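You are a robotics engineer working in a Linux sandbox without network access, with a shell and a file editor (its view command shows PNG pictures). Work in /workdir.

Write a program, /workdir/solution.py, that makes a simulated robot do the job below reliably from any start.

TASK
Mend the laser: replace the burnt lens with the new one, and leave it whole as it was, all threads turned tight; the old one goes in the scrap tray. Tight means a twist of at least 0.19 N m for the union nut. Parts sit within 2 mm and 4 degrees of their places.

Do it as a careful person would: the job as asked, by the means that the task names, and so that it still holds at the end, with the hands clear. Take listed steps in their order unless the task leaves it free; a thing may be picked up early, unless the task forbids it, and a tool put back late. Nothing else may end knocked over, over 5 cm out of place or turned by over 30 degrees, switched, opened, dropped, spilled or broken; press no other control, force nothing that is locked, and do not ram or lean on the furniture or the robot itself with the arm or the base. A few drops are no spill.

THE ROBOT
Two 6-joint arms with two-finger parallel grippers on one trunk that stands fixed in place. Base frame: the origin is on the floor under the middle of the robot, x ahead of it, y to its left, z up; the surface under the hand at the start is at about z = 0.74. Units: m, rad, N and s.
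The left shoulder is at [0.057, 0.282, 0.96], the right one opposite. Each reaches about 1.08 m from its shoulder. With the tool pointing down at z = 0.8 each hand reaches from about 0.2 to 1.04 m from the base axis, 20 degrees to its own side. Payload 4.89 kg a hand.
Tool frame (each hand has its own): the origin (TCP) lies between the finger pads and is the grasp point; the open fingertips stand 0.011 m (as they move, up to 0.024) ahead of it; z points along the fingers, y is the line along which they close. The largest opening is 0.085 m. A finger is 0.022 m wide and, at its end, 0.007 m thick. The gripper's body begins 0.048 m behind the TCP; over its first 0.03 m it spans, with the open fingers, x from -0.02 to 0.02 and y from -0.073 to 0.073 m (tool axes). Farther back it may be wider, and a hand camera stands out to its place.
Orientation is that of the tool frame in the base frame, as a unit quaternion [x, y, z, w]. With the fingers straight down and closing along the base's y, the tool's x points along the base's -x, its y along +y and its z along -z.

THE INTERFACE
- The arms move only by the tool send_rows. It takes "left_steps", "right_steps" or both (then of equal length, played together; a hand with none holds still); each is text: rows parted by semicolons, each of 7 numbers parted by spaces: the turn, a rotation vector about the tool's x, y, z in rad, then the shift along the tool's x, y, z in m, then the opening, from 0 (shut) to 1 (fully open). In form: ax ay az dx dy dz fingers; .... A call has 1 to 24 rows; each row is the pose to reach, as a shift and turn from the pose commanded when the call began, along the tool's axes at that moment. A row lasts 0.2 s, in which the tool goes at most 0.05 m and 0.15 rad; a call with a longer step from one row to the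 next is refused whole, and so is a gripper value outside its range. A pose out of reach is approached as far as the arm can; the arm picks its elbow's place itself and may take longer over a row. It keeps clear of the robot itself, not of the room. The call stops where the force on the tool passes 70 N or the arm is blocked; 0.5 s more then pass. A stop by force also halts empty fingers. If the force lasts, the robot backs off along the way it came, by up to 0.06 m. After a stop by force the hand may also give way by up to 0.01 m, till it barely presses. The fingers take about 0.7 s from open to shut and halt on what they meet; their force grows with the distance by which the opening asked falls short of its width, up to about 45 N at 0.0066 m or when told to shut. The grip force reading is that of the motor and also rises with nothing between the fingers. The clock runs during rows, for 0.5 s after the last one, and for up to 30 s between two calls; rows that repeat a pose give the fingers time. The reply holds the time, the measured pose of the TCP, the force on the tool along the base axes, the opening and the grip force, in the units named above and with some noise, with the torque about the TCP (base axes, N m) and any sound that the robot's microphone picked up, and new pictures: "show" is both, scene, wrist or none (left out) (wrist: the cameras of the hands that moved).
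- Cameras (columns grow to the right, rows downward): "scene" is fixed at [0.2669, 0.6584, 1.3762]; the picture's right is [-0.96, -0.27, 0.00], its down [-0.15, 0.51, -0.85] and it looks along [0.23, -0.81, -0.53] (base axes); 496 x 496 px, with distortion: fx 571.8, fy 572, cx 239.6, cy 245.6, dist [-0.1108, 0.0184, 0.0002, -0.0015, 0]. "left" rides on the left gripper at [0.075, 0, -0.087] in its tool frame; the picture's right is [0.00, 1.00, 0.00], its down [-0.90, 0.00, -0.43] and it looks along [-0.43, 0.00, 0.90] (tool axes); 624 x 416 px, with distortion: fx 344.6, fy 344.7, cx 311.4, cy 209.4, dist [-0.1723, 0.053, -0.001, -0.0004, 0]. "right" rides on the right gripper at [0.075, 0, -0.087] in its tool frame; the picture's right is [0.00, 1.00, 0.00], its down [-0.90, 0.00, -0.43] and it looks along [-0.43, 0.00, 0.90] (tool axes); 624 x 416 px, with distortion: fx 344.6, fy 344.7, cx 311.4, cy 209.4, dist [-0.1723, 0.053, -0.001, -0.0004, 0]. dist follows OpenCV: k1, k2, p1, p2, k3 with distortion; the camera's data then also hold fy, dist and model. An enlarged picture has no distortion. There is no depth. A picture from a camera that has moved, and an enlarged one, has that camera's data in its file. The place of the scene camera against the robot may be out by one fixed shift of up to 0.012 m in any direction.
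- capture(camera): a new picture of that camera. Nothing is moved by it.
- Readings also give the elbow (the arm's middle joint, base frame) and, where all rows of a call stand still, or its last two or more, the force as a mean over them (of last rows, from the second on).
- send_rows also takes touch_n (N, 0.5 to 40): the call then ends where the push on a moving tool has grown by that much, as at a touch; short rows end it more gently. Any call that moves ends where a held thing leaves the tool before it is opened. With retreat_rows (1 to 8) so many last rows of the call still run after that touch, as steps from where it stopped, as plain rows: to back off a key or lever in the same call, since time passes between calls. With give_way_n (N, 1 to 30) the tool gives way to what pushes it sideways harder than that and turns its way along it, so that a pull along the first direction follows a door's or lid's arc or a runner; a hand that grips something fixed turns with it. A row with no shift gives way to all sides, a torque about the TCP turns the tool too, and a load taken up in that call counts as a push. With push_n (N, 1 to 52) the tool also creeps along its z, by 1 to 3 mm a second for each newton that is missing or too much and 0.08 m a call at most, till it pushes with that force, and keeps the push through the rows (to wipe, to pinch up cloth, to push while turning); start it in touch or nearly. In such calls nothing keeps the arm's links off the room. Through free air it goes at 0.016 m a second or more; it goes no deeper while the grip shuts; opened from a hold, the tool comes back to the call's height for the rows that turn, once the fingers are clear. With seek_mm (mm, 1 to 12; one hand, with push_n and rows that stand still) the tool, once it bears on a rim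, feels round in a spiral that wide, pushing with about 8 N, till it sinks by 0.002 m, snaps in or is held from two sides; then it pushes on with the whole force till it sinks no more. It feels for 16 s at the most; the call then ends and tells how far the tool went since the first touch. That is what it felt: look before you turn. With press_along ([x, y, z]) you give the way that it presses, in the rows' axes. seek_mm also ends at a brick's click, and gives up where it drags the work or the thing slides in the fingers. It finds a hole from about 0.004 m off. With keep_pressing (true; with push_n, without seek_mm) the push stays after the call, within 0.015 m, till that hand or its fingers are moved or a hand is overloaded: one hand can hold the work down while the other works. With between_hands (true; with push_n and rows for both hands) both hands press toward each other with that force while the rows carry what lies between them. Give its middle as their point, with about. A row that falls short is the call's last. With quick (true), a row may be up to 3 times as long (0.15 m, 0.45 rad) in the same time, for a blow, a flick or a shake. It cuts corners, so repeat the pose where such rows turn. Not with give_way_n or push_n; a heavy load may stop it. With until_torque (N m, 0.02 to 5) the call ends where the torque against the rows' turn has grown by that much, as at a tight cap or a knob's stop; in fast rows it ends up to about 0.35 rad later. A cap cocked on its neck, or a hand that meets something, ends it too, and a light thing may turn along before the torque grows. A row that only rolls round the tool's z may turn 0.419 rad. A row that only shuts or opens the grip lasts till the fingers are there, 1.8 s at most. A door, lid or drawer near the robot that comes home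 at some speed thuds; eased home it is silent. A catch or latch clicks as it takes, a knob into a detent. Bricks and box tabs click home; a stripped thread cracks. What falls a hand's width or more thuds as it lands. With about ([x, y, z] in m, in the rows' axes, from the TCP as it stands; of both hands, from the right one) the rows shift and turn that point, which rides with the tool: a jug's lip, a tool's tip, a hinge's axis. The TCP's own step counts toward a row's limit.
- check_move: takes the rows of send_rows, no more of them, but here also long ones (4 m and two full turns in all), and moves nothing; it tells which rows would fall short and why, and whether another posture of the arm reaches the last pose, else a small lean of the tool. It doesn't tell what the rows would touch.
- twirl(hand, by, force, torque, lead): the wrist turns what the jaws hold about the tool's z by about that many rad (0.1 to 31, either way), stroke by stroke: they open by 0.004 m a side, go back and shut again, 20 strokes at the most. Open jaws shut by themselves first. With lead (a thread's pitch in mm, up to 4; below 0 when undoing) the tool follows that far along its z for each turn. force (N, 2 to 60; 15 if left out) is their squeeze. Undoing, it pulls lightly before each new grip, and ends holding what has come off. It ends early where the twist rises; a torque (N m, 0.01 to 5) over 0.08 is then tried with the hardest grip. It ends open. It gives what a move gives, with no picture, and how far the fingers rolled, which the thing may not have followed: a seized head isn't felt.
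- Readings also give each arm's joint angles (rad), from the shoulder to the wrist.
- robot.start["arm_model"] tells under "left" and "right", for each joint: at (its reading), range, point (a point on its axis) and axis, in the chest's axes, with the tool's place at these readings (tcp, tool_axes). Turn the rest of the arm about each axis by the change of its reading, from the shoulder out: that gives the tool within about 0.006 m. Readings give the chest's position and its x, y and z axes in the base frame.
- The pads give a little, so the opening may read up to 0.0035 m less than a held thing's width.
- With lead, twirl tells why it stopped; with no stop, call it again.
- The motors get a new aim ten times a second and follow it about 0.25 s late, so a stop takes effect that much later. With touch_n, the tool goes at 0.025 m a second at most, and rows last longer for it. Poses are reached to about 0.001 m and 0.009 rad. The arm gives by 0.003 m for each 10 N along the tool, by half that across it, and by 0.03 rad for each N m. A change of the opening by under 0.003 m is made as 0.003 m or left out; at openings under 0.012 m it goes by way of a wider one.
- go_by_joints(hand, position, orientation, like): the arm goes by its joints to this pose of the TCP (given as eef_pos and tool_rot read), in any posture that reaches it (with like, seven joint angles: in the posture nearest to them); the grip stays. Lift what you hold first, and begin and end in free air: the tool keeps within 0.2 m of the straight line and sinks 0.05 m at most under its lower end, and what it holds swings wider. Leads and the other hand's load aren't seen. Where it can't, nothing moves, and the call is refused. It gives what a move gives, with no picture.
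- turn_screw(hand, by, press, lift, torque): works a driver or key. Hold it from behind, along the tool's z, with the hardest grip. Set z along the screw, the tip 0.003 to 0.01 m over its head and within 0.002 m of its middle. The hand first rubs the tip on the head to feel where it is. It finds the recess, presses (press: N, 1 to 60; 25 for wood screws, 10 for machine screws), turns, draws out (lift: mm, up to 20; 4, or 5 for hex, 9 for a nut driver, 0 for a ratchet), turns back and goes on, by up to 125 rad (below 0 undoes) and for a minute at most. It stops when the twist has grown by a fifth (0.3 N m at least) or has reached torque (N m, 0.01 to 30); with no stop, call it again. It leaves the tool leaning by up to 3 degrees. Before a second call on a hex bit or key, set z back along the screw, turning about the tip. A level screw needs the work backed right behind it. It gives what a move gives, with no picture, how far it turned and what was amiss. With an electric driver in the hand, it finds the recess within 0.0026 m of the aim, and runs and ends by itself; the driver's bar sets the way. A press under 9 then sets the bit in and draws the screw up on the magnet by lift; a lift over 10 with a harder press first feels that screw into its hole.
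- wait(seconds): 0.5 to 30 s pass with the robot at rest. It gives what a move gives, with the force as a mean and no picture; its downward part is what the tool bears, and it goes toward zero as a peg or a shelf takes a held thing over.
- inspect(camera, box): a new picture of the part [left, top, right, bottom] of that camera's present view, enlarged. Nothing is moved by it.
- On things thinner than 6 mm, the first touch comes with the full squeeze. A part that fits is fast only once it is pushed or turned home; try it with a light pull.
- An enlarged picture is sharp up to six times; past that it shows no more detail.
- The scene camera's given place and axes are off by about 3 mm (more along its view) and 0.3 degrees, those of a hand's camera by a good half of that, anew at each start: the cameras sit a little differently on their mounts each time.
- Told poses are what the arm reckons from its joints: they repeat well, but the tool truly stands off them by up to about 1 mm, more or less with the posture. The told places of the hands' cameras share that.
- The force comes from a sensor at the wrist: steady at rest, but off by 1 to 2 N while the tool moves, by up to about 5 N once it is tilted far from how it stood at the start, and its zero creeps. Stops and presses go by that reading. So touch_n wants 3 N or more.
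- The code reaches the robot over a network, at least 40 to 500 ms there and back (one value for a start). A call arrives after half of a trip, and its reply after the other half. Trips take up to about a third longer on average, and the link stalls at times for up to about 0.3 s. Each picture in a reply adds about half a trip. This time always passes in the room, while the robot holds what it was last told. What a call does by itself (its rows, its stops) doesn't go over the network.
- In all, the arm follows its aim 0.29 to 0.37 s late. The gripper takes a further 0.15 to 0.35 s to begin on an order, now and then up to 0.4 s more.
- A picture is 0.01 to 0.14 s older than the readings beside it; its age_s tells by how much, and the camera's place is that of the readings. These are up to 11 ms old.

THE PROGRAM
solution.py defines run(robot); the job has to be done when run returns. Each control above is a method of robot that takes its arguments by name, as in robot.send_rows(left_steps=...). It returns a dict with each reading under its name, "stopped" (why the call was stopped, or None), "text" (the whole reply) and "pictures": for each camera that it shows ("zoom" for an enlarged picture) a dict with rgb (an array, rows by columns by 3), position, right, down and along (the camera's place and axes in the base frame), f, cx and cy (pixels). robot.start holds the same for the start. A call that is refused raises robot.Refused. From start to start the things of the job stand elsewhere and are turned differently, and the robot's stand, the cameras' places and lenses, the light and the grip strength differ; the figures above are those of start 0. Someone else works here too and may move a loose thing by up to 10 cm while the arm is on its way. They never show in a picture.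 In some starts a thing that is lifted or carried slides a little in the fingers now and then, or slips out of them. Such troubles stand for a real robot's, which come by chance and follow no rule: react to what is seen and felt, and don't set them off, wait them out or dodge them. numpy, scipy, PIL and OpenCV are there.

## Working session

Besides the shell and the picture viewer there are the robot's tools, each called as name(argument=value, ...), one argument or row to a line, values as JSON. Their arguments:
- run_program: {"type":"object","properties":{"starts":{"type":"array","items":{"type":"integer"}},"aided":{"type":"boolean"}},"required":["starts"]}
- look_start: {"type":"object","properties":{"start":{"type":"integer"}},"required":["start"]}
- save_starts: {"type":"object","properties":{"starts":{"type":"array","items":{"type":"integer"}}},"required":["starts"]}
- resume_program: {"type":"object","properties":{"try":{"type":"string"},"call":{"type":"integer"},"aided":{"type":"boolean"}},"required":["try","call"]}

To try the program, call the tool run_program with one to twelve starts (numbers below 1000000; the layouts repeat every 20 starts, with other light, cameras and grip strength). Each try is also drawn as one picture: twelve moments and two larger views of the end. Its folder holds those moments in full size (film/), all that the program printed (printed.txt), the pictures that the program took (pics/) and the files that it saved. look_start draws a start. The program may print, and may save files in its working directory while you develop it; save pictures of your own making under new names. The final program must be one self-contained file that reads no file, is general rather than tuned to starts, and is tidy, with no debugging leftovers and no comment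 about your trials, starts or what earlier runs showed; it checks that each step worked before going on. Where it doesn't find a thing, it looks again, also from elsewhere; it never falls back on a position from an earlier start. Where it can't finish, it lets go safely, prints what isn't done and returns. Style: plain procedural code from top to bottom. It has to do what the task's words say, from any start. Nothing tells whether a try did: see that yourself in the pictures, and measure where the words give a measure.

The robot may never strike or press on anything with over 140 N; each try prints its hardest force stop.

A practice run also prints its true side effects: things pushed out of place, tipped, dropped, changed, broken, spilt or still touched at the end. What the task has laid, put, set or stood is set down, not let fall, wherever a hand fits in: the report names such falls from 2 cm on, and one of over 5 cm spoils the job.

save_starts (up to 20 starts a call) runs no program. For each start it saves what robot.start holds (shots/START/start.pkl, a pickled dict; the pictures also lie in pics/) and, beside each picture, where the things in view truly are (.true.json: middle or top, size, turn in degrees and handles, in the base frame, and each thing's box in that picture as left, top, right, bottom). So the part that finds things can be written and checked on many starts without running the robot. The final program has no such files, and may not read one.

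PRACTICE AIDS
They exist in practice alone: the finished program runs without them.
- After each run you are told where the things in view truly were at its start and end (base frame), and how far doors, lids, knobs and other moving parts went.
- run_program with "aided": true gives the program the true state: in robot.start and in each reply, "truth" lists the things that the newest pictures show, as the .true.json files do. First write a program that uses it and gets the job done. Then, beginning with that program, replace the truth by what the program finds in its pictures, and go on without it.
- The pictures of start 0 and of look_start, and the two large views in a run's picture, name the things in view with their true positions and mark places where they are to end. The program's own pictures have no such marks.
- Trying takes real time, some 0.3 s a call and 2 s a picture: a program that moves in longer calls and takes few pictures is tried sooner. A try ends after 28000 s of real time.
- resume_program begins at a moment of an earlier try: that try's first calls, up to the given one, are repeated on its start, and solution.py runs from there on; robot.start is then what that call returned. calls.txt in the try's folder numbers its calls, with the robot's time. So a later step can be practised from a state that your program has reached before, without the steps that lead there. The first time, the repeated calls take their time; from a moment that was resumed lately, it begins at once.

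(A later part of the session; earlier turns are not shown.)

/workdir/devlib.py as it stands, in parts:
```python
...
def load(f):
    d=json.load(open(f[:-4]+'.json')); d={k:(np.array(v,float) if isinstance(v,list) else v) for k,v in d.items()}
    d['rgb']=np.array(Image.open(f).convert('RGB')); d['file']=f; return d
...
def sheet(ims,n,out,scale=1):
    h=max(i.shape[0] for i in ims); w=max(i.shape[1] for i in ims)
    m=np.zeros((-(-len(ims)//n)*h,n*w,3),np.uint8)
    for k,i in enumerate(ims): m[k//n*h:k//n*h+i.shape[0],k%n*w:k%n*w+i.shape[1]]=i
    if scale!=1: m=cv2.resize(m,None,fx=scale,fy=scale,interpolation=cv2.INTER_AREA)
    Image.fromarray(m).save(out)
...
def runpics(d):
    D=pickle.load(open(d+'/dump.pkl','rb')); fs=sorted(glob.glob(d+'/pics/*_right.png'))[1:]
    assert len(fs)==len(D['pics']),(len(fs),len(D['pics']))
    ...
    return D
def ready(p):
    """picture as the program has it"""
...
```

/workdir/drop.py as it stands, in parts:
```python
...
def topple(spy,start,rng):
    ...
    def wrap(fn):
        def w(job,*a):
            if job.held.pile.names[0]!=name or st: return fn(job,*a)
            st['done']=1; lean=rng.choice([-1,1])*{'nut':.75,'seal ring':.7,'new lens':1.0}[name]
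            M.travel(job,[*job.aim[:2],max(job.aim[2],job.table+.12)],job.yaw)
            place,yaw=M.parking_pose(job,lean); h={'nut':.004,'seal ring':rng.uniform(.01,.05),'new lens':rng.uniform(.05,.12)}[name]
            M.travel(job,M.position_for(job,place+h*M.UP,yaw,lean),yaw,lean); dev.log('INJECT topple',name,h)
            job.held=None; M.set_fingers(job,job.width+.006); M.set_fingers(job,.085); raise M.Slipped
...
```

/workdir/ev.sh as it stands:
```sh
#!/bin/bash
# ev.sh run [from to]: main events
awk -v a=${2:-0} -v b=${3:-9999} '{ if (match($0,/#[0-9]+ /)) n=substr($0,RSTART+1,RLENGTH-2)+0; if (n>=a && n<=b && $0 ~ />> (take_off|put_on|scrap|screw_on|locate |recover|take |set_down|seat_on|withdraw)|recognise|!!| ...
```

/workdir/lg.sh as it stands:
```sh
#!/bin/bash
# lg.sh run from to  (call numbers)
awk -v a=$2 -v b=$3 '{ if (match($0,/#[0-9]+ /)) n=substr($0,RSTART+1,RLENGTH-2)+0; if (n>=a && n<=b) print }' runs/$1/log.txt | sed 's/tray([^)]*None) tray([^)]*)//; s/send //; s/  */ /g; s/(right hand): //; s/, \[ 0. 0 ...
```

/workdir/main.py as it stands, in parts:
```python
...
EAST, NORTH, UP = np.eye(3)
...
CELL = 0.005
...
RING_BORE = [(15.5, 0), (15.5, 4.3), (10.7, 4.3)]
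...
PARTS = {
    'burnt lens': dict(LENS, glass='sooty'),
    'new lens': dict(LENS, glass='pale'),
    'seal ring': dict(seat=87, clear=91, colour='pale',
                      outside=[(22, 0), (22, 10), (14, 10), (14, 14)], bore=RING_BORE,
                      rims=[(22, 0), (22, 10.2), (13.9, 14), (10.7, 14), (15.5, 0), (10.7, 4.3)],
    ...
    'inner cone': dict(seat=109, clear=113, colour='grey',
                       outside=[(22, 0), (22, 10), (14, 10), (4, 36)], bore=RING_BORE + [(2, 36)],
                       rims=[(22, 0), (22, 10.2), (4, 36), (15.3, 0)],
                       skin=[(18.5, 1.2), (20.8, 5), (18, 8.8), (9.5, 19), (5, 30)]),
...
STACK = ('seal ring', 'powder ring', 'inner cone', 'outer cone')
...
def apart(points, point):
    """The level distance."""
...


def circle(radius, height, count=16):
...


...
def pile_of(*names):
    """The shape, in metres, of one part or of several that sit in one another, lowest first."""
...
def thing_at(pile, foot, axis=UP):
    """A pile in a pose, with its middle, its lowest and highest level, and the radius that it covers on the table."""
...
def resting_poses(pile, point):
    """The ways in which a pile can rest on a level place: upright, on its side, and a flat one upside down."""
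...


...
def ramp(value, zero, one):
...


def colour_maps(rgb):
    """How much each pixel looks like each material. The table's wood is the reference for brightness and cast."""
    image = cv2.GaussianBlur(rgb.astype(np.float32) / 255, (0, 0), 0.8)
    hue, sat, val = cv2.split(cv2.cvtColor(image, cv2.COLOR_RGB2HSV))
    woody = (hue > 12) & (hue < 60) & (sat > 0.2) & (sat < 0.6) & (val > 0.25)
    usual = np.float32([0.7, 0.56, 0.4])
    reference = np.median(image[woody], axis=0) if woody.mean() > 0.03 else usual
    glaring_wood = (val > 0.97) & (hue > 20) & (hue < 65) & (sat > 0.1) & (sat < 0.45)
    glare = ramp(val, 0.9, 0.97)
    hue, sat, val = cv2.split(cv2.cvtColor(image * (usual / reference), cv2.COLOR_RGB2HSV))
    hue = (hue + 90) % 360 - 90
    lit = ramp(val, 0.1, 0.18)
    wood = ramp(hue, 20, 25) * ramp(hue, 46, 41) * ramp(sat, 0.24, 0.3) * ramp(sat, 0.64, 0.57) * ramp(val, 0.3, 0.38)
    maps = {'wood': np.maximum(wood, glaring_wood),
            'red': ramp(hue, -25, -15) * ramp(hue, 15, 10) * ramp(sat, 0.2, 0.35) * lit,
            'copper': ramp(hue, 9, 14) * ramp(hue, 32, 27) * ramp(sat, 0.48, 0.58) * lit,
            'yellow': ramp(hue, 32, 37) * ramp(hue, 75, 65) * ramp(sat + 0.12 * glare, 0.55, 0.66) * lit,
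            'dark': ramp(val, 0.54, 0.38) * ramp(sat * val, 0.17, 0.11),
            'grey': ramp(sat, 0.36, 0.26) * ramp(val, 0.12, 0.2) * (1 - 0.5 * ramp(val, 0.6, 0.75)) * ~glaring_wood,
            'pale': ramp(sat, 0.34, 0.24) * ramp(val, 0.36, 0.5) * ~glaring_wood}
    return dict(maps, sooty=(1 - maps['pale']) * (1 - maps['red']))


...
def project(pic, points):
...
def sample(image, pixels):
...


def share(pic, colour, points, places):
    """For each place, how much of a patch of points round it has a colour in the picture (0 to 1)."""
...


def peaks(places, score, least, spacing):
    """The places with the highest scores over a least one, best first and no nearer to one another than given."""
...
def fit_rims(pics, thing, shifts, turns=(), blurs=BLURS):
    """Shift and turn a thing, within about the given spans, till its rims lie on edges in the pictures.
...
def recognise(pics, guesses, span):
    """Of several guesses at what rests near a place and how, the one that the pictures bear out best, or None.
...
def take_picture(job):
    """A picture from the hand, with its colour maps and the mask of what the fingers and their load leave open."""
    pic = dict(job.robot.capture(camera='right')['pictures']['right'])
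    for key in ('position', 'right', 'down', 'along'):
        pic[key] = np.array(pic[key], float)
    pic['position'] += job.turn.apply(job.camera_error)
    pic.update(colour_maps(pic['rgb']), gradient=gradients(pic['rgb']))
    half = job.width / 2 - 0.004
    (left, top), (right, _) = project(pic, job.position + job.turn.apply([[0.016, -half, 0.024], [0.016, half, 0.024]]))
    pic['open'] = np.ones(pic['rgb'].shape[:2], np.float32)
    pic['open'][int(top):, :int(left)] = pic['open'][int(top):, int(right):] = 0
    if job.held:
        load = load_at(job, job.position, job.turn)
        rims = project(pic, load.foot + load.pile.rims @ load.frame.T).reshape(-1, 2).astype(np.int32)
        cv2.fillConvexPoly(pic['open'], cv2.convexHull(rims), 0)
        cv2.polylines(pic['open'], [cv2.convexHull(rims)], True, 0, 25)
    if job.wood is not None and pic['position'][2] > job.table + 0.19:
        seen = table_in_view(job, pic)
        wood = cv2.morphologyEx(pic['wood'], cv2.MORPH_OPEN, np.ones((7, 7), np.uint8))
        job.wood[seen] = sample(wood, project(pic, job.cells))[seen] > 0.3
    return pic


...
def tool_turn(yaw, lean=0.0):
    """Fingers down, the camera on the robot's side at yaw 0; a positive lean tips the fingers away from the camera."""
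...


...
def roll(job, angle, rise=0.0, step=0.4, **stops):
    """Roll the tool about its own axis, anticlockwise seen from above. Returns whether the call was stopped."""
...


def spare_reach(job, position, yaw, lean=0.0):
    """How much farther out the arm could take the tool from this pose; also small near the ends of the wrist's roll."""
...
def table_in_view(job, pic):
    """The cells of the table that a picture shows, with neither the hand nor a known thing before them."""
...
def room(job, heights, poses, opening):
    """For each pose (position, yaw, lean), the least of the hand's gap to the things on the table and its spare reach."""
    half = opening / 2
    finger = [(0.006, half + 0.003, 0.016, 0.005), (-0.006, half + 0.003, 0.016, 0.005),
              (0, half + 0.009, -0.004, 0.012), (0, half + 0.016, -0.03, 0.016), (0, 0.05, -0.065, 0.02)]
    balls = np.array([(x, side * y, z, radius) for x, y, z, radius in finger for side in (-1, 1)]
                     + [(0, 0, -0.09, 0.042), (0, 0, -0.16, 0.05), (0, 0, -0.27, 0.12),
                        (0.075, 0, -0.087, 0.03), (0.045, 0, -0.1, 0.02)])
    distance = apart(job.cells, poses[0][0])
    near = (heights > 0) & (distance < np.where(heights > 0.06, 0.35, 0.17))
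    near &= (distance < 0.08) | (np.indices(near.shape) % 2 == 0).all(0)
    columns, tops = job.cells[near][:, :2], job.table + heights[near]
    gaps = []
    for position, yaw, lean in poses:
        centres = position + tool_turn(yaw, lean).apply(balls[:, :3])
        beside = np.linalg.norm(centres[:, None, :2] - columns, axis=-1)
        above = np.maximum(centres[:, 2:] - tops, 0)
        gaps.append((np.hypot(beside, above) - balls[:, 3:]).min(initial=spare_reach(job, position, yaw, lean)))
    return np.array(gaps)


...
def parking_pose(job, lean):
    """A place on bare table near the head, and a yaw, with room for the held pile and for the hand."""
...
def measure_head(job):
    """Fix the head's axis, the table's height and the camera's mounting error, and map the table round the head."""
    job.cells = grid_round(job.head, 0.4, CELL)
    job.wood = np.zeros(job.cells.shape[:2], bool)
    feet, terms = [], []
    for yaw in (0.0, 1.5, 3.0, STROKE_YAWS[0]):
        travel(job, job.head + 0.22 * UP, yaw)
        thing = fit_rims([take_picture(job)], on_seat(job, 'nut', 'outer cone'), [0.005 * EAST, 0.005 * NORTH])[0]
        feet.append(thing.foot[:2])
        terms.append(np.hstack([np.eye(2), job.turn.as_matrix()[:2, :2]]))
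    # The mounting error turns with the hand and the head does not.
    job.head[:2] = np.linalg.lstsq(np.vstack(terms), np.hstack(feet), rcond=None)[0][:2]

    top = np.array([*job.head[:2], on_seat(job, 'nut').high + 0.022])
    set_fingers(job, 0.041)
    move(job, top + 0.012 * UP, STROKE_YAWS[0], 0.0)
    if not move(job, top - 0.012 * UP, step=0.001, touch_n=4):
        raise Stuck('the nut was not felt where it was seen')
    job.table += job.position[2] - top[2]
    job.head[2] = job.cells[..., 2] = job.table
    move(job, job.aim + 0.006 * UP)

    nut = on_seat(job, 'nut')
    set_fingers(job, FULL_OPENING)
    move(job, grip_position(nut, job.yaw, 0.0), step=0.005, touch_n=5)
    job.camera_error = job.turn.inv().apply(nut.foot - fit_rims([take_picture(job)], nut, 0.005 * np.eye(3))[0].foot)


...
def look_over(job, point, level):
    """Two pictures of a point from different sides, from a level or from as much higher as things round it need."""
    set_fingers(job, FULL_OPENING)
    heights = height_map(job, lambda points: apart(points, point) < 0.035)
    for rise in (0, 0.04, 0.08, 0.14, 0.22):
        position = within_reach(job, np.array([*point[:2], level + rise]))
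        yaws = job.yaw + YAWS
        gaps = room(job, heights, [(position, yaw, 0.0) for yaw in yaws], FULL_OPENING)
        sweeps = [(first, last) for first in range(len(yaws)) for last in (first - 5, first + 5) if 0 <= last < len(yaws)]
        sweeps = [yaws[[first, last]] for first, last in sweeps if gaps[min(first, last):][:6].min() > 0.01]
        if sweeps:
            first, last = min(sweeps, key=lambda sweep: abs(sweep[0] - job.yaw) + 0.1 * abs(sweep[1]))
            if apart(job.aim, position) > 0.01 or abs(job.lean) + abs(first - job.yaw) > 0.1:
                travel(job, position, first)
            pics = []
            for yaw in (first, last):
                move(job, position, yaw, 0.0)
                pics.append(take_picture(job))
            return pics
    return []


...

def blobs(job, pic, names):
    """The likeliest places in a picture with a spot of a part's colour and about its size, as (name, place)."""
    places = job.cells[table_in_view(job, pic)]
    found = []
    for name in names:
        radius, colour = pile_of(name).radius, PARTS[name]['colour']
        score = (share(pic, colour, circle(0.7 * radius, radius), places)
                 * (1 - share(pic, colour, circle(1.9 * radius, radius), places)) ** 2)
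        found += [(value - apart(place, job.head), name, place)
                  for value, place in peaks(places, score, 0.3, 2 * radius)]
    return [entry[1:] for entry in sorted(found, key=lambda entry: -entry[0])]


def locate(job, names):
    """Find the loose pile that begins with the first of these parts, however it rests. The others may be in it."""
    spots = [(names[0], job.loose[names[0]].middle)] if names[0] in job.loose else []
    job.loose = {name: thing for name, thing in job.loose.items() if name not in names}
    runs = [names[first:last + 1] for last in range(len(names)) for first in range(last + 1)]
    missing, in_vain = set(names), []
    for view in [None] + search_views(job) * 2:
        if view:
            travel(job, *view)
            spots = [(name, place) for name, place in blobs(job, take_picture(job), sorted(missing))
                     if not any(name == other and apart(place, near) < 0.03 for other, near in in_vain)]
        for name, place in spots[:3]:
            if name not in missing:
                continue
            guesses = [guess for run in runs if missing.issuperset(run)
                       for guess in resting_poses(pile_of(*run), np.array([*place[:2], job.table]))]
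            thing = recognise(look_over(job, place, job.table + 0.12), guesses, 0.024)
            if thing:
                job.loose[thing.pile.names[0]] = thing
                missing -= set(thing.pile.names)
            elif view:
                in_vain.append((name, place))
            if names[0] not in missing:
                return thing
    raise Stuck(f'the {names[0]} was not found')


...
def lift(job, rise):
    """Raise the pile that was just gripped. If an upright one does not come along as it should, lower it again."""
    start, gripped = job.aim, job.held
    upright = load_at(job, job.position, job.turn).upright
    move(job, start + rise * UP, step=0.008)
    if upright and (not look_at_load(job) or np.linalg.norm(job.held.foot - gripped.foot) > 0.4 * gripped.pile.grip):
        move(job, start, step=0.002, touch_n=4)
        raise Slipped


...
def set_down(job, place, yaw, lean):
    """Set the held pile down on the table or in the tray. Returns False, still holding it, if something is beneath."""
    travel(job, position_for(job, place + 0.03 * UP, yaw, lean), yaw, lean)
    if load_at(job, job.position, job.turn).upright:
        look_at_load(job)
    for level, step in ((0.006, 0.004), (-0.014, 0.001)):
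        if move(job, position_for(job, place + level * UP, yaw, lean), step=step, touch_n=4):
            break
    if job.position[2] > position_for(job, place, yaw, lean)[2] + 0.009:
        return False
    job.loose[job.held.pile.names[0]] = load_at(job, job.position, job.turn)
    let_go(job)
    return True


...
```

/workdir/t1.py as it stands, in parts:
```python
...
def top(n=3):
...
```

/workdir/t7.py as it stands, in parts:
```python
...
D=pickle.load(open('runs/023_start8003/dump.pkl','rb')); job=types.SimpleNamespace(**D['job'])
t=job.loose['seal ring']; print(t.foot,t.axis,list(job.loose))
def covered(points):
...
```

View /workdir/a.png

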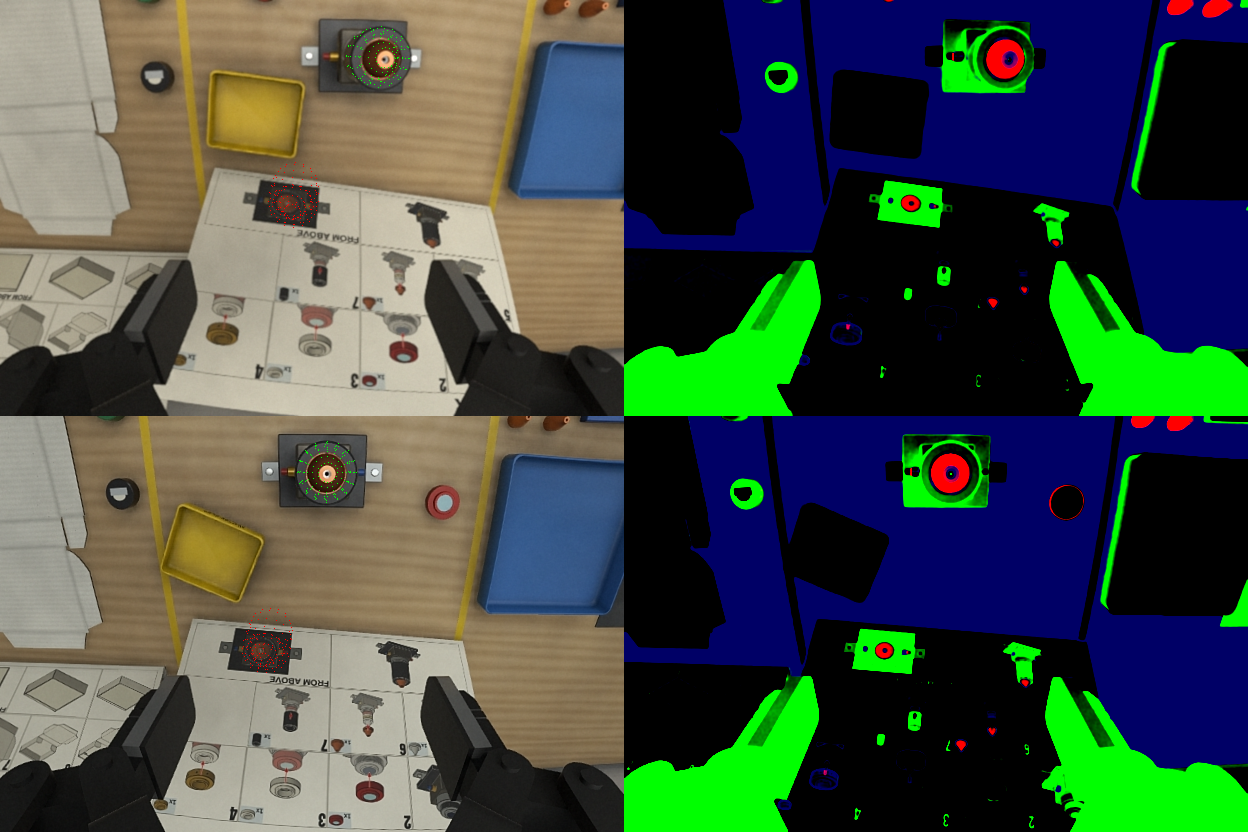

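```bash
cd /workdir && ./ev.sh 023_start8003 400 700 125 | grep -v -e '>> take ' -e '!! \(take\|park\|lift\) Slipped' -e '>> locate' -e 'set_down \[' -e 'choose_grip (.*, 0.000' | tail -14; echo == 8004; ./ev.sh 023_start8004 180 700 125 | grep -v -e '>> take ' -e '!! \(take\|park\|lift\) Slipped' -e '>> locate' | head -70
```

```text
444 << recognise n285 <seal foot [422.3 -74.6 761.6] tilt 88 hd -52> merit 0.183 pic79
466 << recognise n285 <seal foot [511.1 -76.4 761.7] tilt 88 hd -35> merit 0.182 pic82
488 << recognise n285 <seal foot [649.3 105.6 760.2] tilt 88 hd -70> merit 0.173 pic85
510 << recognise n285 <seal foot [421.7 -74. 761.7] tilt 87 hd -52> merit 0.183 pic88
532 << recognise n285 <seal foot [510.9 -76.1 761.9] tilt 88 hd -35> merit 0.172 pic91
554 << recognise n285 <seal foot [597.8 184.9 761.1] tilt 89 hd 137> merit 0.191 pic94
577 << recognise n285 <seal foot [424.5 -71.9 761.1] tilt 88 hd -52> merit 0.170 pic97
599 << recognise n285 <seal foot [516.2 -67.5 761.5] tilt 90 hd -35> merit 0.173 pic100
612 << set_down False
613 !! set_down Slipped 
613 >> recover 
623 << recognise n4 None merit 0.000 pic104
623 !! put_on Stuck the seal ring could not be seated
623 >> withdraw 
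== 8004
188 << recognise n285 None merit 0.000 pic37
195 << recognise n285 None merit 0.000 pic39
202 << recognise n285 None merit 0.000 pic41
211 << recognise n285 None merit 0.000 pic44
218 << recognise n285 None merit 0.000 pic46
226 << recognise n285 <outer foot [631.4 44.5 763.7] tilt 121 hd 41> merit 0.137 pic48
236 << recognise n153 None merit 0.000 pic51
243 << recognise n153 None merit 0.000 pic53
250 << recognise n153 None merit 0.000 pic55
259 << recognise n153 None merit 0.000 pic58
264 << recognise n153 None merit 0.000 pic60
265 << recognise n153 None merit 0.000 pic60
274 << recognise n153 <seal foot [592. 7.5 761.9] tilt 82 hd 43> merit 0.123 pic63
274 << choose_grip (0.742, -0.750, 0.044)
277  w 0.0624 g 0.1 right hand out of reach, approached as far as the arm can: row 17 (row 17: joint 3 at its end (1 is at th
278  w 0.0624 g 0.0 right hand out of reach, approached as far as the arm can: row 2 (row 2: joint 3 at its end (1 is at the 
280  w 0.0624 g 0.1 right hand out of reach, approached as far as the arm can: row 2 (row 2: joint 3 at its end (1 is at the 
283 >> set_down [514.8 54.7 739.9] 0.417 0.689
300 << recognise n285 <seal+powder foot [507. 51.6 740.3] tilt 0 hd 0> merit 0.174 pic67
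300 << choose_grip (-1.081, 0.000, 0.044)
310 >> seat_on_head 
316 << seat_on_head True
324 << recognise n4 <seal+powder foot [479.9 -84.3 826.1] tilt 0 hd 0> merit 0.184 pic72
332 << recognise n99 None merit 0.000 pic75
339 << recognise n99 <outer foot [631.8 44.4 764.2] tilt 121 hd 43> merit 0.149 pic77
346 << recognise n33 None merit 0.000 pic79
355 << recognise n33 None merit 0.000 pic82
363 << recognise n33 <inner foot [611.4 25.8 761.4] tilt 94 hd 40> merit 0.148 pic84
363 << choose_grip (0.699, -0.750, 0.044)
366  w 0.0621 g 0.1 right hand out of reach, approached as far as the arm can: row 8 (row 8: joint 3 at its end (1 is at the 
367  w 0.0621 g 0.0 right hand out of reach, approached as far as the arm can: row 1 (row 1: joint 3 at its end (1 is at the 
369  w 0.0621 g 0.0 right hand out of reach, approached as far as the arm can: row 1 (row 1: joint 3 at its end (1 is at the 
373 >> set_down [ 454.8 -230.3 739.9] -0.351 0.750
389 << recognise n99 <inner foot [ 450.4 -228.1 738.7] tilt 0 hd 0> merit 0.091 pic87
389 << choose_grip (1.147, 0.000, 0.044)
400 >> recover 
410 << recognise n2 None merit 0.000 pic92
417 << recognise n99 None merit 0.000 pic94
427 << recognise n99 <inner foot [ 449.8 -227.7 739.5] tilt 0 hd 0> merit 0.077 pic97
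427 << choose_grip (-1.501, 0.000, 0.044)
437 >> seat_on_head 
443 << seat_on_head True
451 << recognise n2 None merit 0.000 pic102
460 << recognise n99 <outer foot [631.6 44.7 764.3] tilt 121 hd 42> merit 0.188 pic105
467 << recognise n33 None merit 0.000 pic107
474 << recognise n33 None merit 0.000 pic109
484 << recognise n33 None merit 0.000 pic112
491 << recognise n33 None merit 0.000 pic114
497 << recognise n33 None merit 0.000 pic116
505 << recognise n33 None merit 0.000 pic119
512 << recognise n33 None merit 0.000 pic121
520 << recognise n33 None merit 0.000 pic123
524 << recognise n33 None merit 0.000 pic124
531 << recognise n33 None merit 0.000 pic126
532 << recognise n33 None merit 0.000 pic126
542 << recognise n33 None merit 0.000 pic129
552 << recognise n33 None merit 0.000 pic132
559 << recognise n33 None merit 0.000 pic134
566 << recognise n33 None merit 0.000 pic136
576 << recognise n33 None merit 0.000 pic139
584 << recognise n33 None merit 0.000 pic141
592 << recognise n33 None merit 0.000 pic143
602 << recognise n33 None merit 0.000 pic146
610 << recognise n33 None merit 0.000 pic148
618 << recognise n33 None merit 0.000 pic150
622 << recognise n33 None merit 0.000 pic151
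623 << recognise n33 None merit 0.000 pic151
630 << recognise n33 None merit 0.000 pic153
640 << recognise n33 None merit 0.000 pic156
648 << recognise n33 None merit 0.000 pic158
```

```bash
cd /workdir && cat > t8.py <<'EOF'
import sys
import main as M
from devlib import *
d='runs/'+sys.argv[1]; D=runpics(d); ims=[]
for k in map(int,sys.argv[2:]):
    q=D['pics'][k-1]; p=load(q['file']); ims.append(p['rgb'][60:330,150:470])
    print(k,np.round(q['position'],3),{n[:5]:v for n,v in q['truth'].items() if n in M.STACK})
sheet(ims,4,'a.png')
EOF
python3 t8.py 023_start8004 37 39 41 44 46 48 63 84 87 94 102 101 | cut -c1-190
```

```text
37 [ 0.56 -0.18  0.86] {'outer': (643, 54, 720, 121), 'inner': (625, 37, 729, 94), 'seal ': (596, 10, 731, 90), 'powde': (605, 18, 731, 90)}
39 [ 0.45 -0.12  0.94] {'outer': (643, 54, 720, 121), 'inner': (625, 37, 729, 94), 'seal ': (596, 10, 731, 90), 'powde': (605, 18, 731, 90)}
41 [ 0.605 -0.11   0.86 ] {'outer': (643, 54, 720, 121), 'inner': (625, 37, 729, 94), 'seal ': (596, 10, 731, 90), 'powde': (605, 18, 731, 90)}
44 [ 0.45  -0.065  0.94 ] {'outer': (643, 54, 720, 121), 'inner': (625, 37, 729, 94), 'seal ': (596, 10, 731, 90), 'powde': (605, 18, 731, 90)}
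46 [ 0.195 -0.09   0.86 ] {'outer': (643, 54, 720, 121), 'inner': (625, 37, 729, 94), 'seal ': (596, 10, 731, 90), 'powde': (605, 18, 731, 90)}
48 [0.64 0.05 0.86] {'outer': (643, 54, 720, 121), 'inner': (625, 37, 729, 94), 'seal ': (596, 10, 731, 90), 'powde': (605, 18, 731, 90)}
63 [0.615 0.015 0.86 ] {'outer': (643, 54, 720, 121), 'inner': (625, 37, 729, 94), 'seal ': (596, 10, 731, 90), 'powde': (605, 18, 731, 90)}
84 [0.62 0.03 0.86] {'outer': (643, 54, 720, 121), 'inner': (625, 37, 729, 94), 'seal ': (480, -85, 827, 0), 'powde': (480, -85, 837, 0)}
87 [ 0.455 -0.23   0.86 ] {'outer': (643, 54, 720, 121), 'inner': (451, -228, 740, 0), 'seal ': (480, -85, 827, 0), 'powde': (480, -85, 837, 0)}
94 [ 0.451 -0.228  0.86 ] {'outer': (643, 54, 720, 121), 'inner': (450, -228, 740, 0), 'seal ': (480, -85, 827, 0), 'powde': (480, -85, 837, 0)}
102 [ 0.479 -0.084  0.938] {'outer': (643, 54, 720, 121), 'inner': (480, -85, 849, 0), 'seal ': (480, -85, 827, 0), 'powde': (480, -85, 837, 0)}
101 [ 0.479 -0.084  0.938] {'outer': (643, 54, 720, 121), 'inner': (480, -85, 849, 0), 'seal ': (480, -85, 827, 0), 'powde': (480, -85, 837, 0)}
```

View /workdir/a.png

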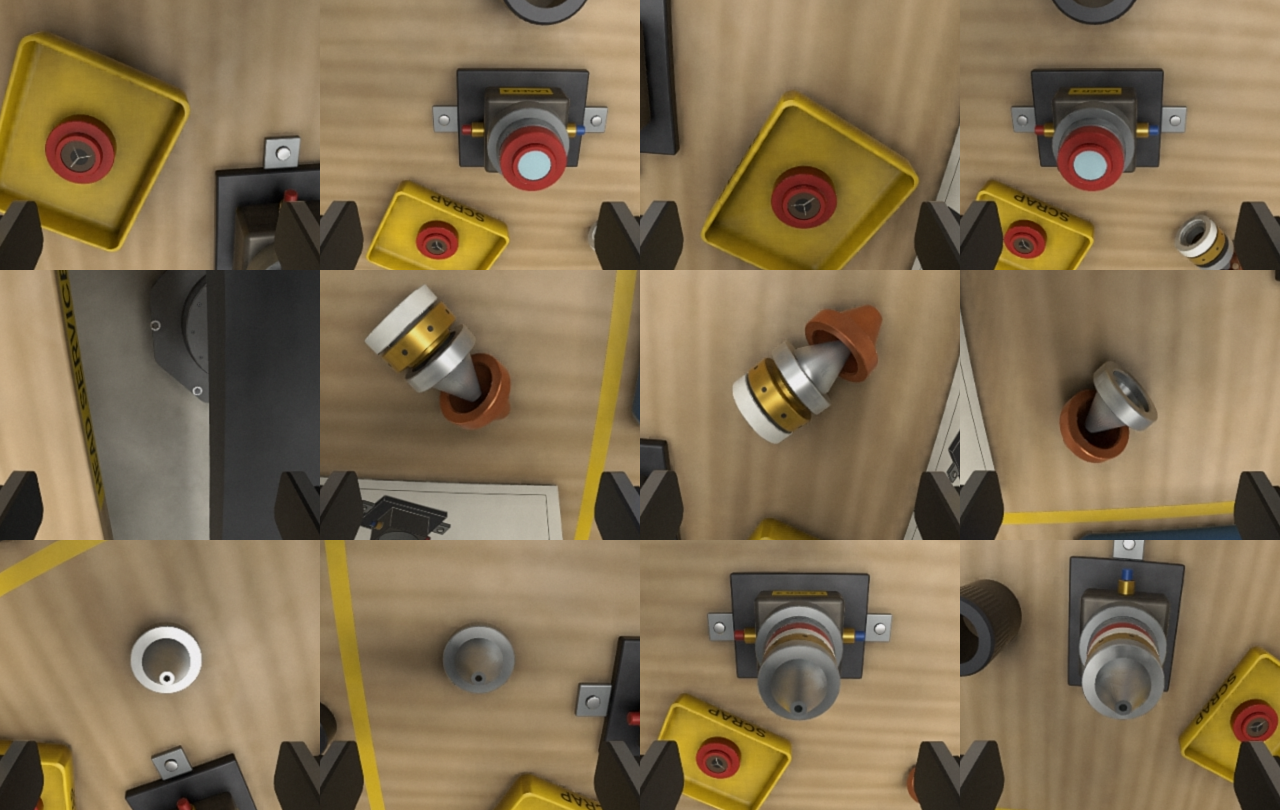

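```bash
cd /workdir && cat > t9.py <<'EOF'
import main as M
from devlib import *
np.set_printoptions(precision=2,suppress=True,linewidth=200)
D=runpics('runs/023_start8004')
for k in (86,87,93,94,101,102):
    q=D['pics'][k-1]; p=ready(q); o=q['full']['inner cone']; f=np.array([*o['centre'][:2],o['foot_top_z'][0]])
    t,a=M.fit_rims([p],M.thing_at(M.pile_of('inner cone'),f),[.002*M.EAST,.002*M.NORTH]); f=t.foot
    out=[]
    for z,rs in ((10.2,np.arange(12,24,.25)),(36,np.arange(1,6,.25))):
        e=[]
        for r in rs:
            px=M.project(p,f+M.circle(r*.001,z*.001,96)[None]); n=(np.roll(px,1,1)-np.roll(px,-1,1))[...,::-1]*[1,-1]; n/=np.linalg.norm(n,axis=-1,keepdims=True)
            e.append(np.median(np.linalg.norm(sum(M.sample(p['gradient'][w],px)*n[...,w,None] for w in (0,1)),axis=-1)))
        e=np.array(e); out+=['%.2f:%.2f'%(rs[i],e[i]) for i in range(1,len(e)-1) if e[i]>=e[i-1] and e[i]>e[i+1] and e[i]>.1]
    sk=[M.share(p,c,M.circle(r*.001,z*.001),f[None])[0] for r,z in M.PARTS['inner cone']['skin'][2:] for c in ('grey','wood')]
    print(k,'a%.2f'%a,out,np.array(sk))
EOF
python3 t9.py
sed -i "s/^t=job.loose\['seal ring'\];/t=M.thing_at(M.pile_of('seal ring'),np.array([.422,-.0747,.7611]),np.array([np.cos(-.9),np.sin(-.9),.03]));/" t7.py; python3 t7.py
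```

```text
86 a0.18 ['15.00:0.70', '17.50:0.14', '18.25:0.14', '19.00:0.13', '21.75:1.07', '1.50:3.25', '4.00:0.78'] [0.94 0.   0.84 0.4  0.65 0.6 ]
87 a0.19 ['14.50:2.85', '21.75:2.34', '23.25:0.48', '1.25:4.66', '3.00:2.17', '3.75:2.76'] [0.5  0.   0.59 0.48 0.3  0.63]
93 a0.14 ['15.00:0.62', '18.50:0.16', '22.00:0.76', '1.75:2.88', '4.00:0.44'] [1.   0.   0.78 0.4  0.69 0.5 ]
94 a0.10 ['13.00:0.14', '15.25:0.28', '15.75:0.27', '16.75:0.21', '18.00:0.20', '18.50:0.20', '21.75:0.85', '1.75:2.79', '4.00:0.31'] [0.96 0.   0.73 0.43 0.51 0.66]
101 a0.15 ['12.75:0.22', '15.00:0.74', '18.50:0.10', '21.75:0.77', '1.75:1.97', '4.00:0.73', '5.00:0.30'] [0.86 0.   0.73 0.32 0.85 0.31]
102 a0.13 ['12.75:0.18', '15.25:0.42', '16.75:0.25', '17.75:0.26', '18.25:0.25', '20.00:0.16', '21.75:1.18', '1.75:2.41', '4.00:0.32', '5.50:0.15'] [0.98 0.03 0.68 0.47 0.78 0.38]
[ 0.4 -0.1  0.8] [ 0.6 -0.8  0. ] ['nut', 'burnt lens']
-0.9 [13.1 15.2 14.  14.1 15.4] [np.float64(0.316), np.float64(0.301), np.float64(0.3), np.float64(0.266), np.float64(0.234)]
2.241592653589793 [15.4 14.1 14.  15.2  2.4] [np.float64(0.297), np.float64(0.266), np.float64(0.228), np.float64(0.191), np.float64(0.162)]
```

View /workdir/a.png

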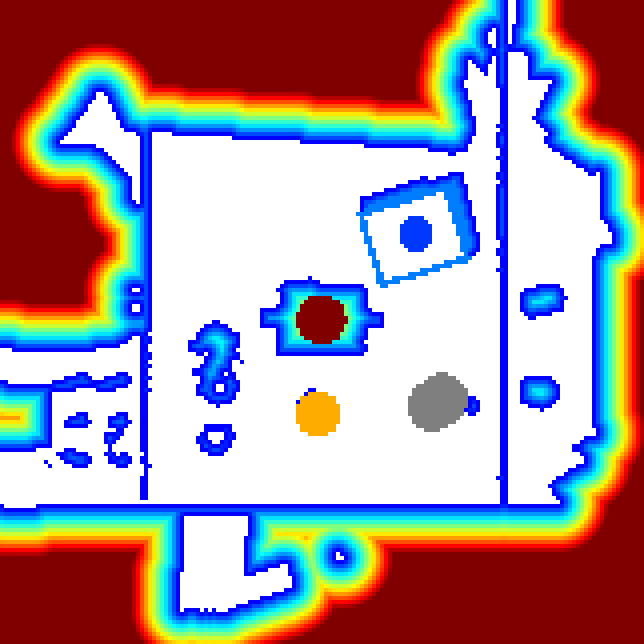

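```bash
cd /workdir && cp main.py v/main_v3.py && python3 - <<'EOF'
s=open('main.py').read()
def rep(a,b):
    global s
    assert s.count(a)>=1,a
    s=s.replace(a,b)
rep("outside=[(22, 0), (22, 10), (14, 10), (4, 36)], bore=RING_BORE + [(2, 36)],","outside=[(22, 0), (22, 10), (15, 10), (4, 36)], bore=RING_BORE + [(2, 36)],")
rep("rims=[(22, 0), (22, 10.2), (4, 36), (15.3, 0)],","rims=[(22, 0), (21.8, 10.2), (15, 10.2), (4, 36), (1.8, 36), (15.3, 0)],")
rep("'grey': ramp(sat, 0.36, 0.26) * ramp(val, 0.12, 0.2) * (1 - 0.5 * ramp(val, 0.6, 0.75)) * ~glaring_wood,","'grey': ramp(sat, 0.4, 0.28) * ramp(val, 0.12, 0.2) * (1 - 0.3 * ramp(val, 0.6, 0.75)) * ~glaring_wood,")
rep("""        job.wood[seen] = sample(wood, project(pic, job.cells))[seen] > 0.3
""","""        pic['bare'] = seen & (sample(wood, project(pic, job.cells)) > 0.3)
        job.wood[seen] = pic['bare'][seen]
        job.ever_bare |= pic['bare']
""")
rep("    job.wood = np.zeros(job.cells.shape[:2], bool)\n","    job.wood, job.ever_bare = np.zeros((2, *job.cells.shape[:2]), bool)\n")
rep("""                pics.append(take_picture(job))
            return pics
""","""                pics.append(take_picture(job))
            job.wood |= pics[0]['bare']
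            return pics
""")
old=s[s.index("def blobs(job, pic, names):"):s.index("def locate(job, names):")]
rep(old,'''def blobs(job, pic, names):
    """The places in a picture with a spot of a part's colour and about its size, as (name, place).

    Those come first that are near the head and where the table has been seen bare.
    """
    off_table = CELL * distance_transform_edt(~job.ever_bare)
    seen = table_in_view(job, pic) & (off_table < 0.06)
    places = job.cells[seen]
    doubt = apart(places, job.head) + 0.4 * (off_table[seen] > 0)
    found = []
    for name in names:
        radius, colour = pile_of(name).radius, PARTS[name]['colour']
        score = (share(pic, colour, circle(0.7 * radius, radius), places)
                 * (1 - share(pic, colour, circle(1.9 * radius, radius), places)) ** 2)
        found += [(merit, name, place)
                  for merit, place in peaks(places, (score > 0.25) * (2 + score - doubt), 0, 2 * radius)]
    return [entry[1:] for entry in sorted(found, key=lambda entry: -entry[0])]


''')
open('main.py','w').write(s)
EOF
python3 t1.py | cut -c1-150 | grep -v spio
cat > t10.py <<'EOF'
from t1 import *
D=runpics('runs/023_start8004')
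for k,names,head in ((87,M.STACK[2:],0),(94,M.STACK[2:],0),(97,M.STACK[2:],0),(102,M.STACK[2:],1),(92,M.STACK[2:],1),(63,M.STACK,0),(48,M.STACK,0),(84,M.STACK[2:],0),(39,M.STACK,0),(41,M.STACK,0),(44,M.STACK,0),(37,M.STACK,0)):
    pics=[ready(p) for p in D['pics'][k-2:k]]; c=np.array([*D['pics'][k-1]['position'][:2],.74])
    if head: G=[M.thing_at(M.pile_of(*names[:n+1]),D['job']['head']+M.pile_of(names[0]).seat*M.UP) for n in range(len(names))]
    else: G=[g for i in range(len(names)) for j in range(i+1,len(names)+1) for g in M.resting_poses(M.pile_of(*names[i:j]),c)]
    M.recognise(pics,G,.009 if head else .024); print(k,top(4))
EOF
python3 t10.py
```

```text
1000 [('s', 180, 12), ('p', 180, 0)] => sp t174 z-4 m0.207 | s t175 z8 m0.162 | s t13 z8 m0.102
1000 [('i', 121, -13), ('o', 121, -16)] => io t121 z-3 m0.150 | i t124 z3 m0.118 | i t76 z-1 m0.052
1002 [('s', 0, 0)] => s t3 z-1 m0.185 | s t175 z-4 m0.117 | i t96 z-5 m0.073
1002 [('p', 180, 0)] => p t176 z-1 m0.153 | p t9 z-1 m0.107 | s t88 z-2 m0.102
1002 [('i', 89, -6), ('o', 117, -15)] => i t89 z-1 m0.139 | s t89 z-4 m0.102 | s t92 z-3 m0.089
1002 [('i', 89, -6), ('o', 117, -15)] => i t91 z-1 m0.102 | o t118 z-1 m0.098 | i t77 z-3 m0.055
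1003 [('s', 180, 12), ('p', 180, 0)] => sp t171 z-4 m0.208 | s t174 z8 m0.143 | s t21 z6 m0.112
1003 [('i', 125, -22)] => i t123 z-3 m0.130 | i t93 z1 m0.070 | s t97 z-2 m0.055
1003 [('o', 122, -18)] => o t121 z-3 m0.133 | o t126 z-0 m0.039 | io t5 z-2 m0.036
1006 [('s', 0, 0), ('p', 0, 10)] => sp t3 z-3 m0.159 | p t175 z5 m0.119 | p t1 z8 m0.112
1006 [('i', 102, -10)] => i t100 z-1 m0.162 | o t122 z-2 m0.138 | s t99 z-1 m0.129
1006 [('o', 121, -16)] => o t122 z-1 m0.152 | o t93 z3 m0.072 | io t92 z2 m0.056
1008 [('s', 0, 0), ('p', 0, 10)] => sp t2 z0 m0.164 | p t179 z8 m0.097 | p t1 z11 m0.086
1008 [('i', 121, -13), ('o', 121, -16)] => io t119 z-1 m0.197 | i t121 z3 m0.123 | s t119 z4 m0.067
87 i t0 z-0 m0.144 | i t93 z-3 m0.058 | i t123 z3 m0.058 | i t102 z6 m0.052
94 i t1 z-1 m0.140 | i t96 z-8 m0.080 | i t98 z-3 m0.060 | i t100 z-0 m0.060
97 i t0 z-0 m0.138 | i t103 z5 m0.054 | i t98 z-0 m0.051 | i t128 z-1 m0.049
102 i t0 z109 m0.105
92 
63 p t99 z-2 m0.119 | s t98 z-2 m0.119 | s t82 z-0 m0.118 | sp t80 z-1 m0.117
48 o t121 z-0 m0.138 | s t90 z1 m0.123 | i t83 z-3 m0.097 | s t83 z-4 m0.069
84 i t94 z-1 m0.145 | o t121 z-1 m0.135 | i t80 z-0 m0.049 | i t98 z-4 m0.045
39 s t93 z-4 m0.060 | i t89 z-4 m0.046 | s t85 z-4 m0.043 | pi t86 z4 m0.041
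41 p t106 z-2 m0.039 | p t85 z-6 m0.022 | pi t133 z-7 m0.013 | p t104 z-4 m0.013
44 i t110 z-2 m0.041 | i t111 z-3 m0.033 | i t76 z3 m0.033 | i t66 z3 m0.027
37 p t75 z2 m0.024 | p t109 z-1 m0.023 | p t111 z-4 m0.017 | p t91 z-9 m0.010
```

```bash
cd /workdir && ./lg.sh 023_start8003 606 613 150; ./lg.sh 023_start8004 275 292 210 | grep -v -e TRUTH -e '>>' ; ./lg.sh 023_start8004 393 400 150
```

```text
 #606 t1014.6 {'touch_n': 5} n8 p [520.3 -70.9 774.2] F [-0.5, -0.1, 0.0] Tz 0.0 w 0.0624 g 0.1 
 << reach_for <seal foot [516.4 -67.9 761.5] tilt 90 hd -35>
 #607 t1017.0 n2 p [520.3 -71. 774.3] F [-0.6, -0.4, -0.2] Tz 0.0 w 0.0433 g 42.2 
 TRUTH seal(522, -72, 736, 90)
 >> lift 0.016
 #608 t1018.3 n3 p [520.4 -71.1 790. ] F [-0.5, -0.7, -1.2] Tz -0.02 w 0.0433 g 42.2 
 TRUTH seal(522, -72, 752, 90)
 >> park 
 << parking_pose ([441.8 -80.4 739.8], -0.605)
 >> set_down [441.8 -80.4 739.8] -0.605 -0.001
 #609 t1020.4 n4 p [520.1 -71.3 877.7] F [-0.9, -0.6, -0.8] Tz -0.03 w 0.0433 g 42.7 
 TRUTH seal(522, -72, 839, 90)
 #610 t1021.9 n4 p [440.4 -79.2 877. ] F [-0.4, -0.9, -0.5] Tz 0.0 w 0.0433 g 42.5 
 TRUTH seal(442, -80, 839, 90)
 #611 t1023.2 n3 p [440.2 -79.2 804.2] F [-0.7, -0.3, -0.4] Tz 0.02 w 0.0433 g 42.5 
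 TRUTH seal(442, -80, 766, 90)
 #612 t1024.9 {'touch_n': 4} n6 p [440.5 -79.6 792.3] F [-0.5, 0.2, 2.6] Tz -0.01 w 0.038 g 41.7 stopped in row 6 TOUCH
 TRUTH seal(442, -80, 731, 90)
 << set_down False
 << parking_pose ([621.8 129.6 739.8], -0.905)
 >> set_down [621.8 129.6 739.8] -0.905 -0.001
 #613 t1026.4 n4 p [440.3 -79.3 844.4] F [-0.8, -0.6, -0.4] Tz -0.03 w 0.0004 g 1.8 stopped in row 3 the held thing left the tool; the commanded pose 
 TRUTH seal(435, -92, 732, 90)
 !! set_down Slipped 
 !! park Slipped 
 >> recover 
 #275 t439.9 n2 p [615. 14.7 860.2] F [0.3, 0.2, -0.4] Tz 0.0 w 0.0624 g 0.1 
 #276 t440.9 n2 p [615. 14.5 929.3] F [0.1, -0.1, -0.1] Tz -0.01 w 0.0624 g 0.1 
 #277 t445.1 n19 p [629.5 40.7 929.8] F [1.4, -1.3, 0.3] Tz -0.11 w 0.0624 g 0.1 right hand out of reach, approached as far as the arm can: row 17 (row 17: joint 3 at its end (1 is at the shoulder); short by 0.
 #278 t446.2 n3 p [629.7 41.2 866.1] F [1.4, -0.9, 0.5] Tz -0.07 w 0.0624 g 0.0 right hand out of reach, approached as far as the arm can: row 2 (row 2: joint 3 at its end (1 is at the shoulder); short by 0.012
 << fit_rims (<seal foot [592.7 8.6 761.9] tilt 82 hd 43>, 0.093)
 #280 t447.5 n2 p [628.9 40.9 821.5] F [1.2, -0.2, 0.2] Tz -0.04 w 0.0624 g 0.1 right hand out of reach, approached as far as the arm can: row 2 (row 2: joint 3 at its end (1 is at the shoulder); short by 0.009
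 #281 t450.8 {'touch_n': 5} n13 p [602.7 18. 772.3] F [1.3, -0.8, -0.1] Tz -0.06 w 0.0624 g 0.1 
 << reach_for <seal foot [592.7 8.6 761.9] tilt 82 hd 43>
 #282 t453.0 n2 p [602.9 17.9 772.4] F [0.9, -0.6, 0.1] Tz -0.05 w 0.0432 g 26.2 
 #283 t454.3 n3 p [602.8 17.7 787.9] F [1.0, -1.1, -1.4] Tz -0.11 w 0.0432 g 26.8 
 << parking_pose ([514.8 54.7 739.9], 0.417)
 #284 t456.2 n4 p [602.9 17.7 876.4] F [1.4, -1.0, -1.8] Tz -0.12 w 0.0432 g 26.5 
 #285 t459.5 n12 p [506.8 51.1 877.1] F [0.6, 1.2, -1.3] Tz -0.1 w 0.0432 g 26.8 
 #286 t460.9 n4 p [507.3 51.7 794. ] F [0.6, 1.0, -0.9] Tz -0.07 w 0.0432 g 27.3 
 << fit_rims (<seal foot [507.8 49.9 780.8] tilt 1 hd 127>, 0.068)
 << fit_rims (<seal foot [507.2 49.9 780.6] tilt 2 hd 75>, 0.069)
 << fit_rims (<seal foot [521.7 60.2 788.6] tilt 1 hd 127>, 0.093)
 << fit_rims (<seal foot [520.4 57. 753.9] tilt 19 hd 28>, 0.178)
 << look_at_load True foot [14.8 -0. 39.9] tilt 58.9
 #288 t462.3 {'touch_n': 4} n2 p [500. 47.7 793.2] F [0.8, 1.1, -1.2] Tz -0.08 w 0.0432 g 26.4 
 #289 t467.0 {'touch_n': 4} n20 p [499.9 48. 773. ] F [0.6, 1.7, -0.4] Tz -0.13 w 0.0432 g 26.9 
 #290 t468.2 n2 p [499.9 48. 773. ] F [1.1, 1.4, 0.3] Tz -0.09 w 0.0477 g 0.2 
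 #291 t469.7 n2 p [499.9 48. 773. ] F [0.8, 1.4, 0.3] Tz -0.1 w 0.0576 g 0.1 
 #292 t470.6 n1 p [500.2 48.1 780.7] F [0.5, 1.1, -0.1] Tz -0.11 w 0.0576 g 0.0 
 << set_down True
 #393 t627.6 n4 p [ 450. -228.9 806.7] F [0.2, 0.2, -0.1] Tz 0.0 w 0.0621 g 0.0 
 << fit_rims (<inner foot [ 450.5 -227.4 738.7] tilt 0 hd 0>, 0.188)
 #395 t628.6 n1 p [ 450.2 -227.7 802.4] F [0.1, 0.7, -0.3] Tz 0.0 w 0.0621 g 0.0 
 #396 t630.9 {'touch_n': 5} n8 p [ 449.9 -227.6 762.7] F [0.2, -0.2, -0.1] Tz 0.01 w 0.0621 g 0.1 
 << reach_for <inner foot [ 450.5 -227.4 738.7] tilt 0 hd 0>
 #397 t633.0 n2 p [ 450.1 -227.7 762.7] F [-0.5, 0.2, -0.4] Tz 0.0 w 0.0435 g 26.9 
 TRUTH inner(450, -228, 740, 0)
 >> lift 0.016
 #398 t634.2 n3 p [ 450.4 -227.9 778.9] F [0.1, 0.5, -2.2] Tz -0.03 w 0.0435 g 26.5 
 TRUTH inner(450, -228, 756, 0)
 << fit_rims (<inner foot [ 449.6 -228.1 756.9] tilt 0 hd 27>, 0.223)
 << fit_rims (<inner foot [ 449.7 -228. 756.5] tilt 1 hd 66>, 0.225)
 << look_at_load True foot [ 0.5 0. 22. ] tilt 0.1
 #400 t636.7 {'touch_n': 4} n8 p [ 450.3 -228. 763.2] F [0.2, 0.4, -1.2] Tz 0.02 w 0.0435 g 26.5 
 TRUTH inner(450, -228, 740, 0)
 !! lift Slipped 
 !! take Slipped 
 >> recover 
```

```bash
cd /workdir && python3 - <<'EOF'
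s=open('main.py').read()
def rep(a,b):
    global s
    assert s.count(a)>=1,a
    s=s.replace(a,b)
rep("> 0.4 * gripped.pile.grip):","> 0.002 + gripped.pile.grip / 4):")
rep("for level, step in ((0.006, 0.004), (-0.014, 0.001)):","for level, step in ((0.006, 0.004), (-0.014, 0.001), (-0.034, 0.001)):")
rep("""        centres = position + tool_turn(yaw, lean).apply(balls[:, :3])
""","""        centres = position + tool_turn(yaw, lean).apply(balls[:, :3])
        spare = spare_reach(job, position + tool_turn(yaw, lean).apply(-0.06 * abs(lean) * UP), yaw, lean)
""")
rep(".min(initial=spare_reach(job, position, yaw, lean)))",".min(initial=spare))")
rep("""            if thing:
                job.loose[thing.pile.names[0]] = thing
""","""            if thing and all(np.linalg.norm(thing.middle - other.middle) > 0.012 for other in job.loose.values()):
                job.loose[thing.pile.names[0]] = thing
""")
open('main.py','w').write(s)
d=open('drop.py').read()
d=d.replace("{'nut':.75,","{'nut':1.1,").replace("h={'nut':.004","h={'nut':.015").replace("'new lens':1.0}","'new lens':1.3}").replace("rng.uniform(.05,.12)","rng.uniform(.06,.12)").replace("lean=rng.choice([-1,1])*","lean=(rng.choice([-1,1]) if name=='seal ring' else -1)*").replace("M.parking_pose(job,lean)","M.parking_pose(job,lean)")
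open('drop.py','w').write(d)
EOF
cat > e.sh <<'EOF'
#!/bin/bash
# e.sh run [n]: short event list from the injection on
n=$(./ev.sh $1 | grep INJECT | head -1 | cut -d' ' -f1)
./ev.sh $1 ${2:-$n} ${3:-9999} 120 | grep -v -e '>> take ' -e '!! \(take\|park\) Slipped' -e '>> locate' -e 'heard: thud' -e '>> seat_on' -e '>> set_down' -e '>> recover' -e 'seat_on_head True' -e 'choose_grip (.*, 0.000' | sed 's/<< //; s/recognise //; s/ hd 0>/>/; s/merit /m/; s/foot //' 
EOF
chmod +x e.sh
```

```text
(no output)
```

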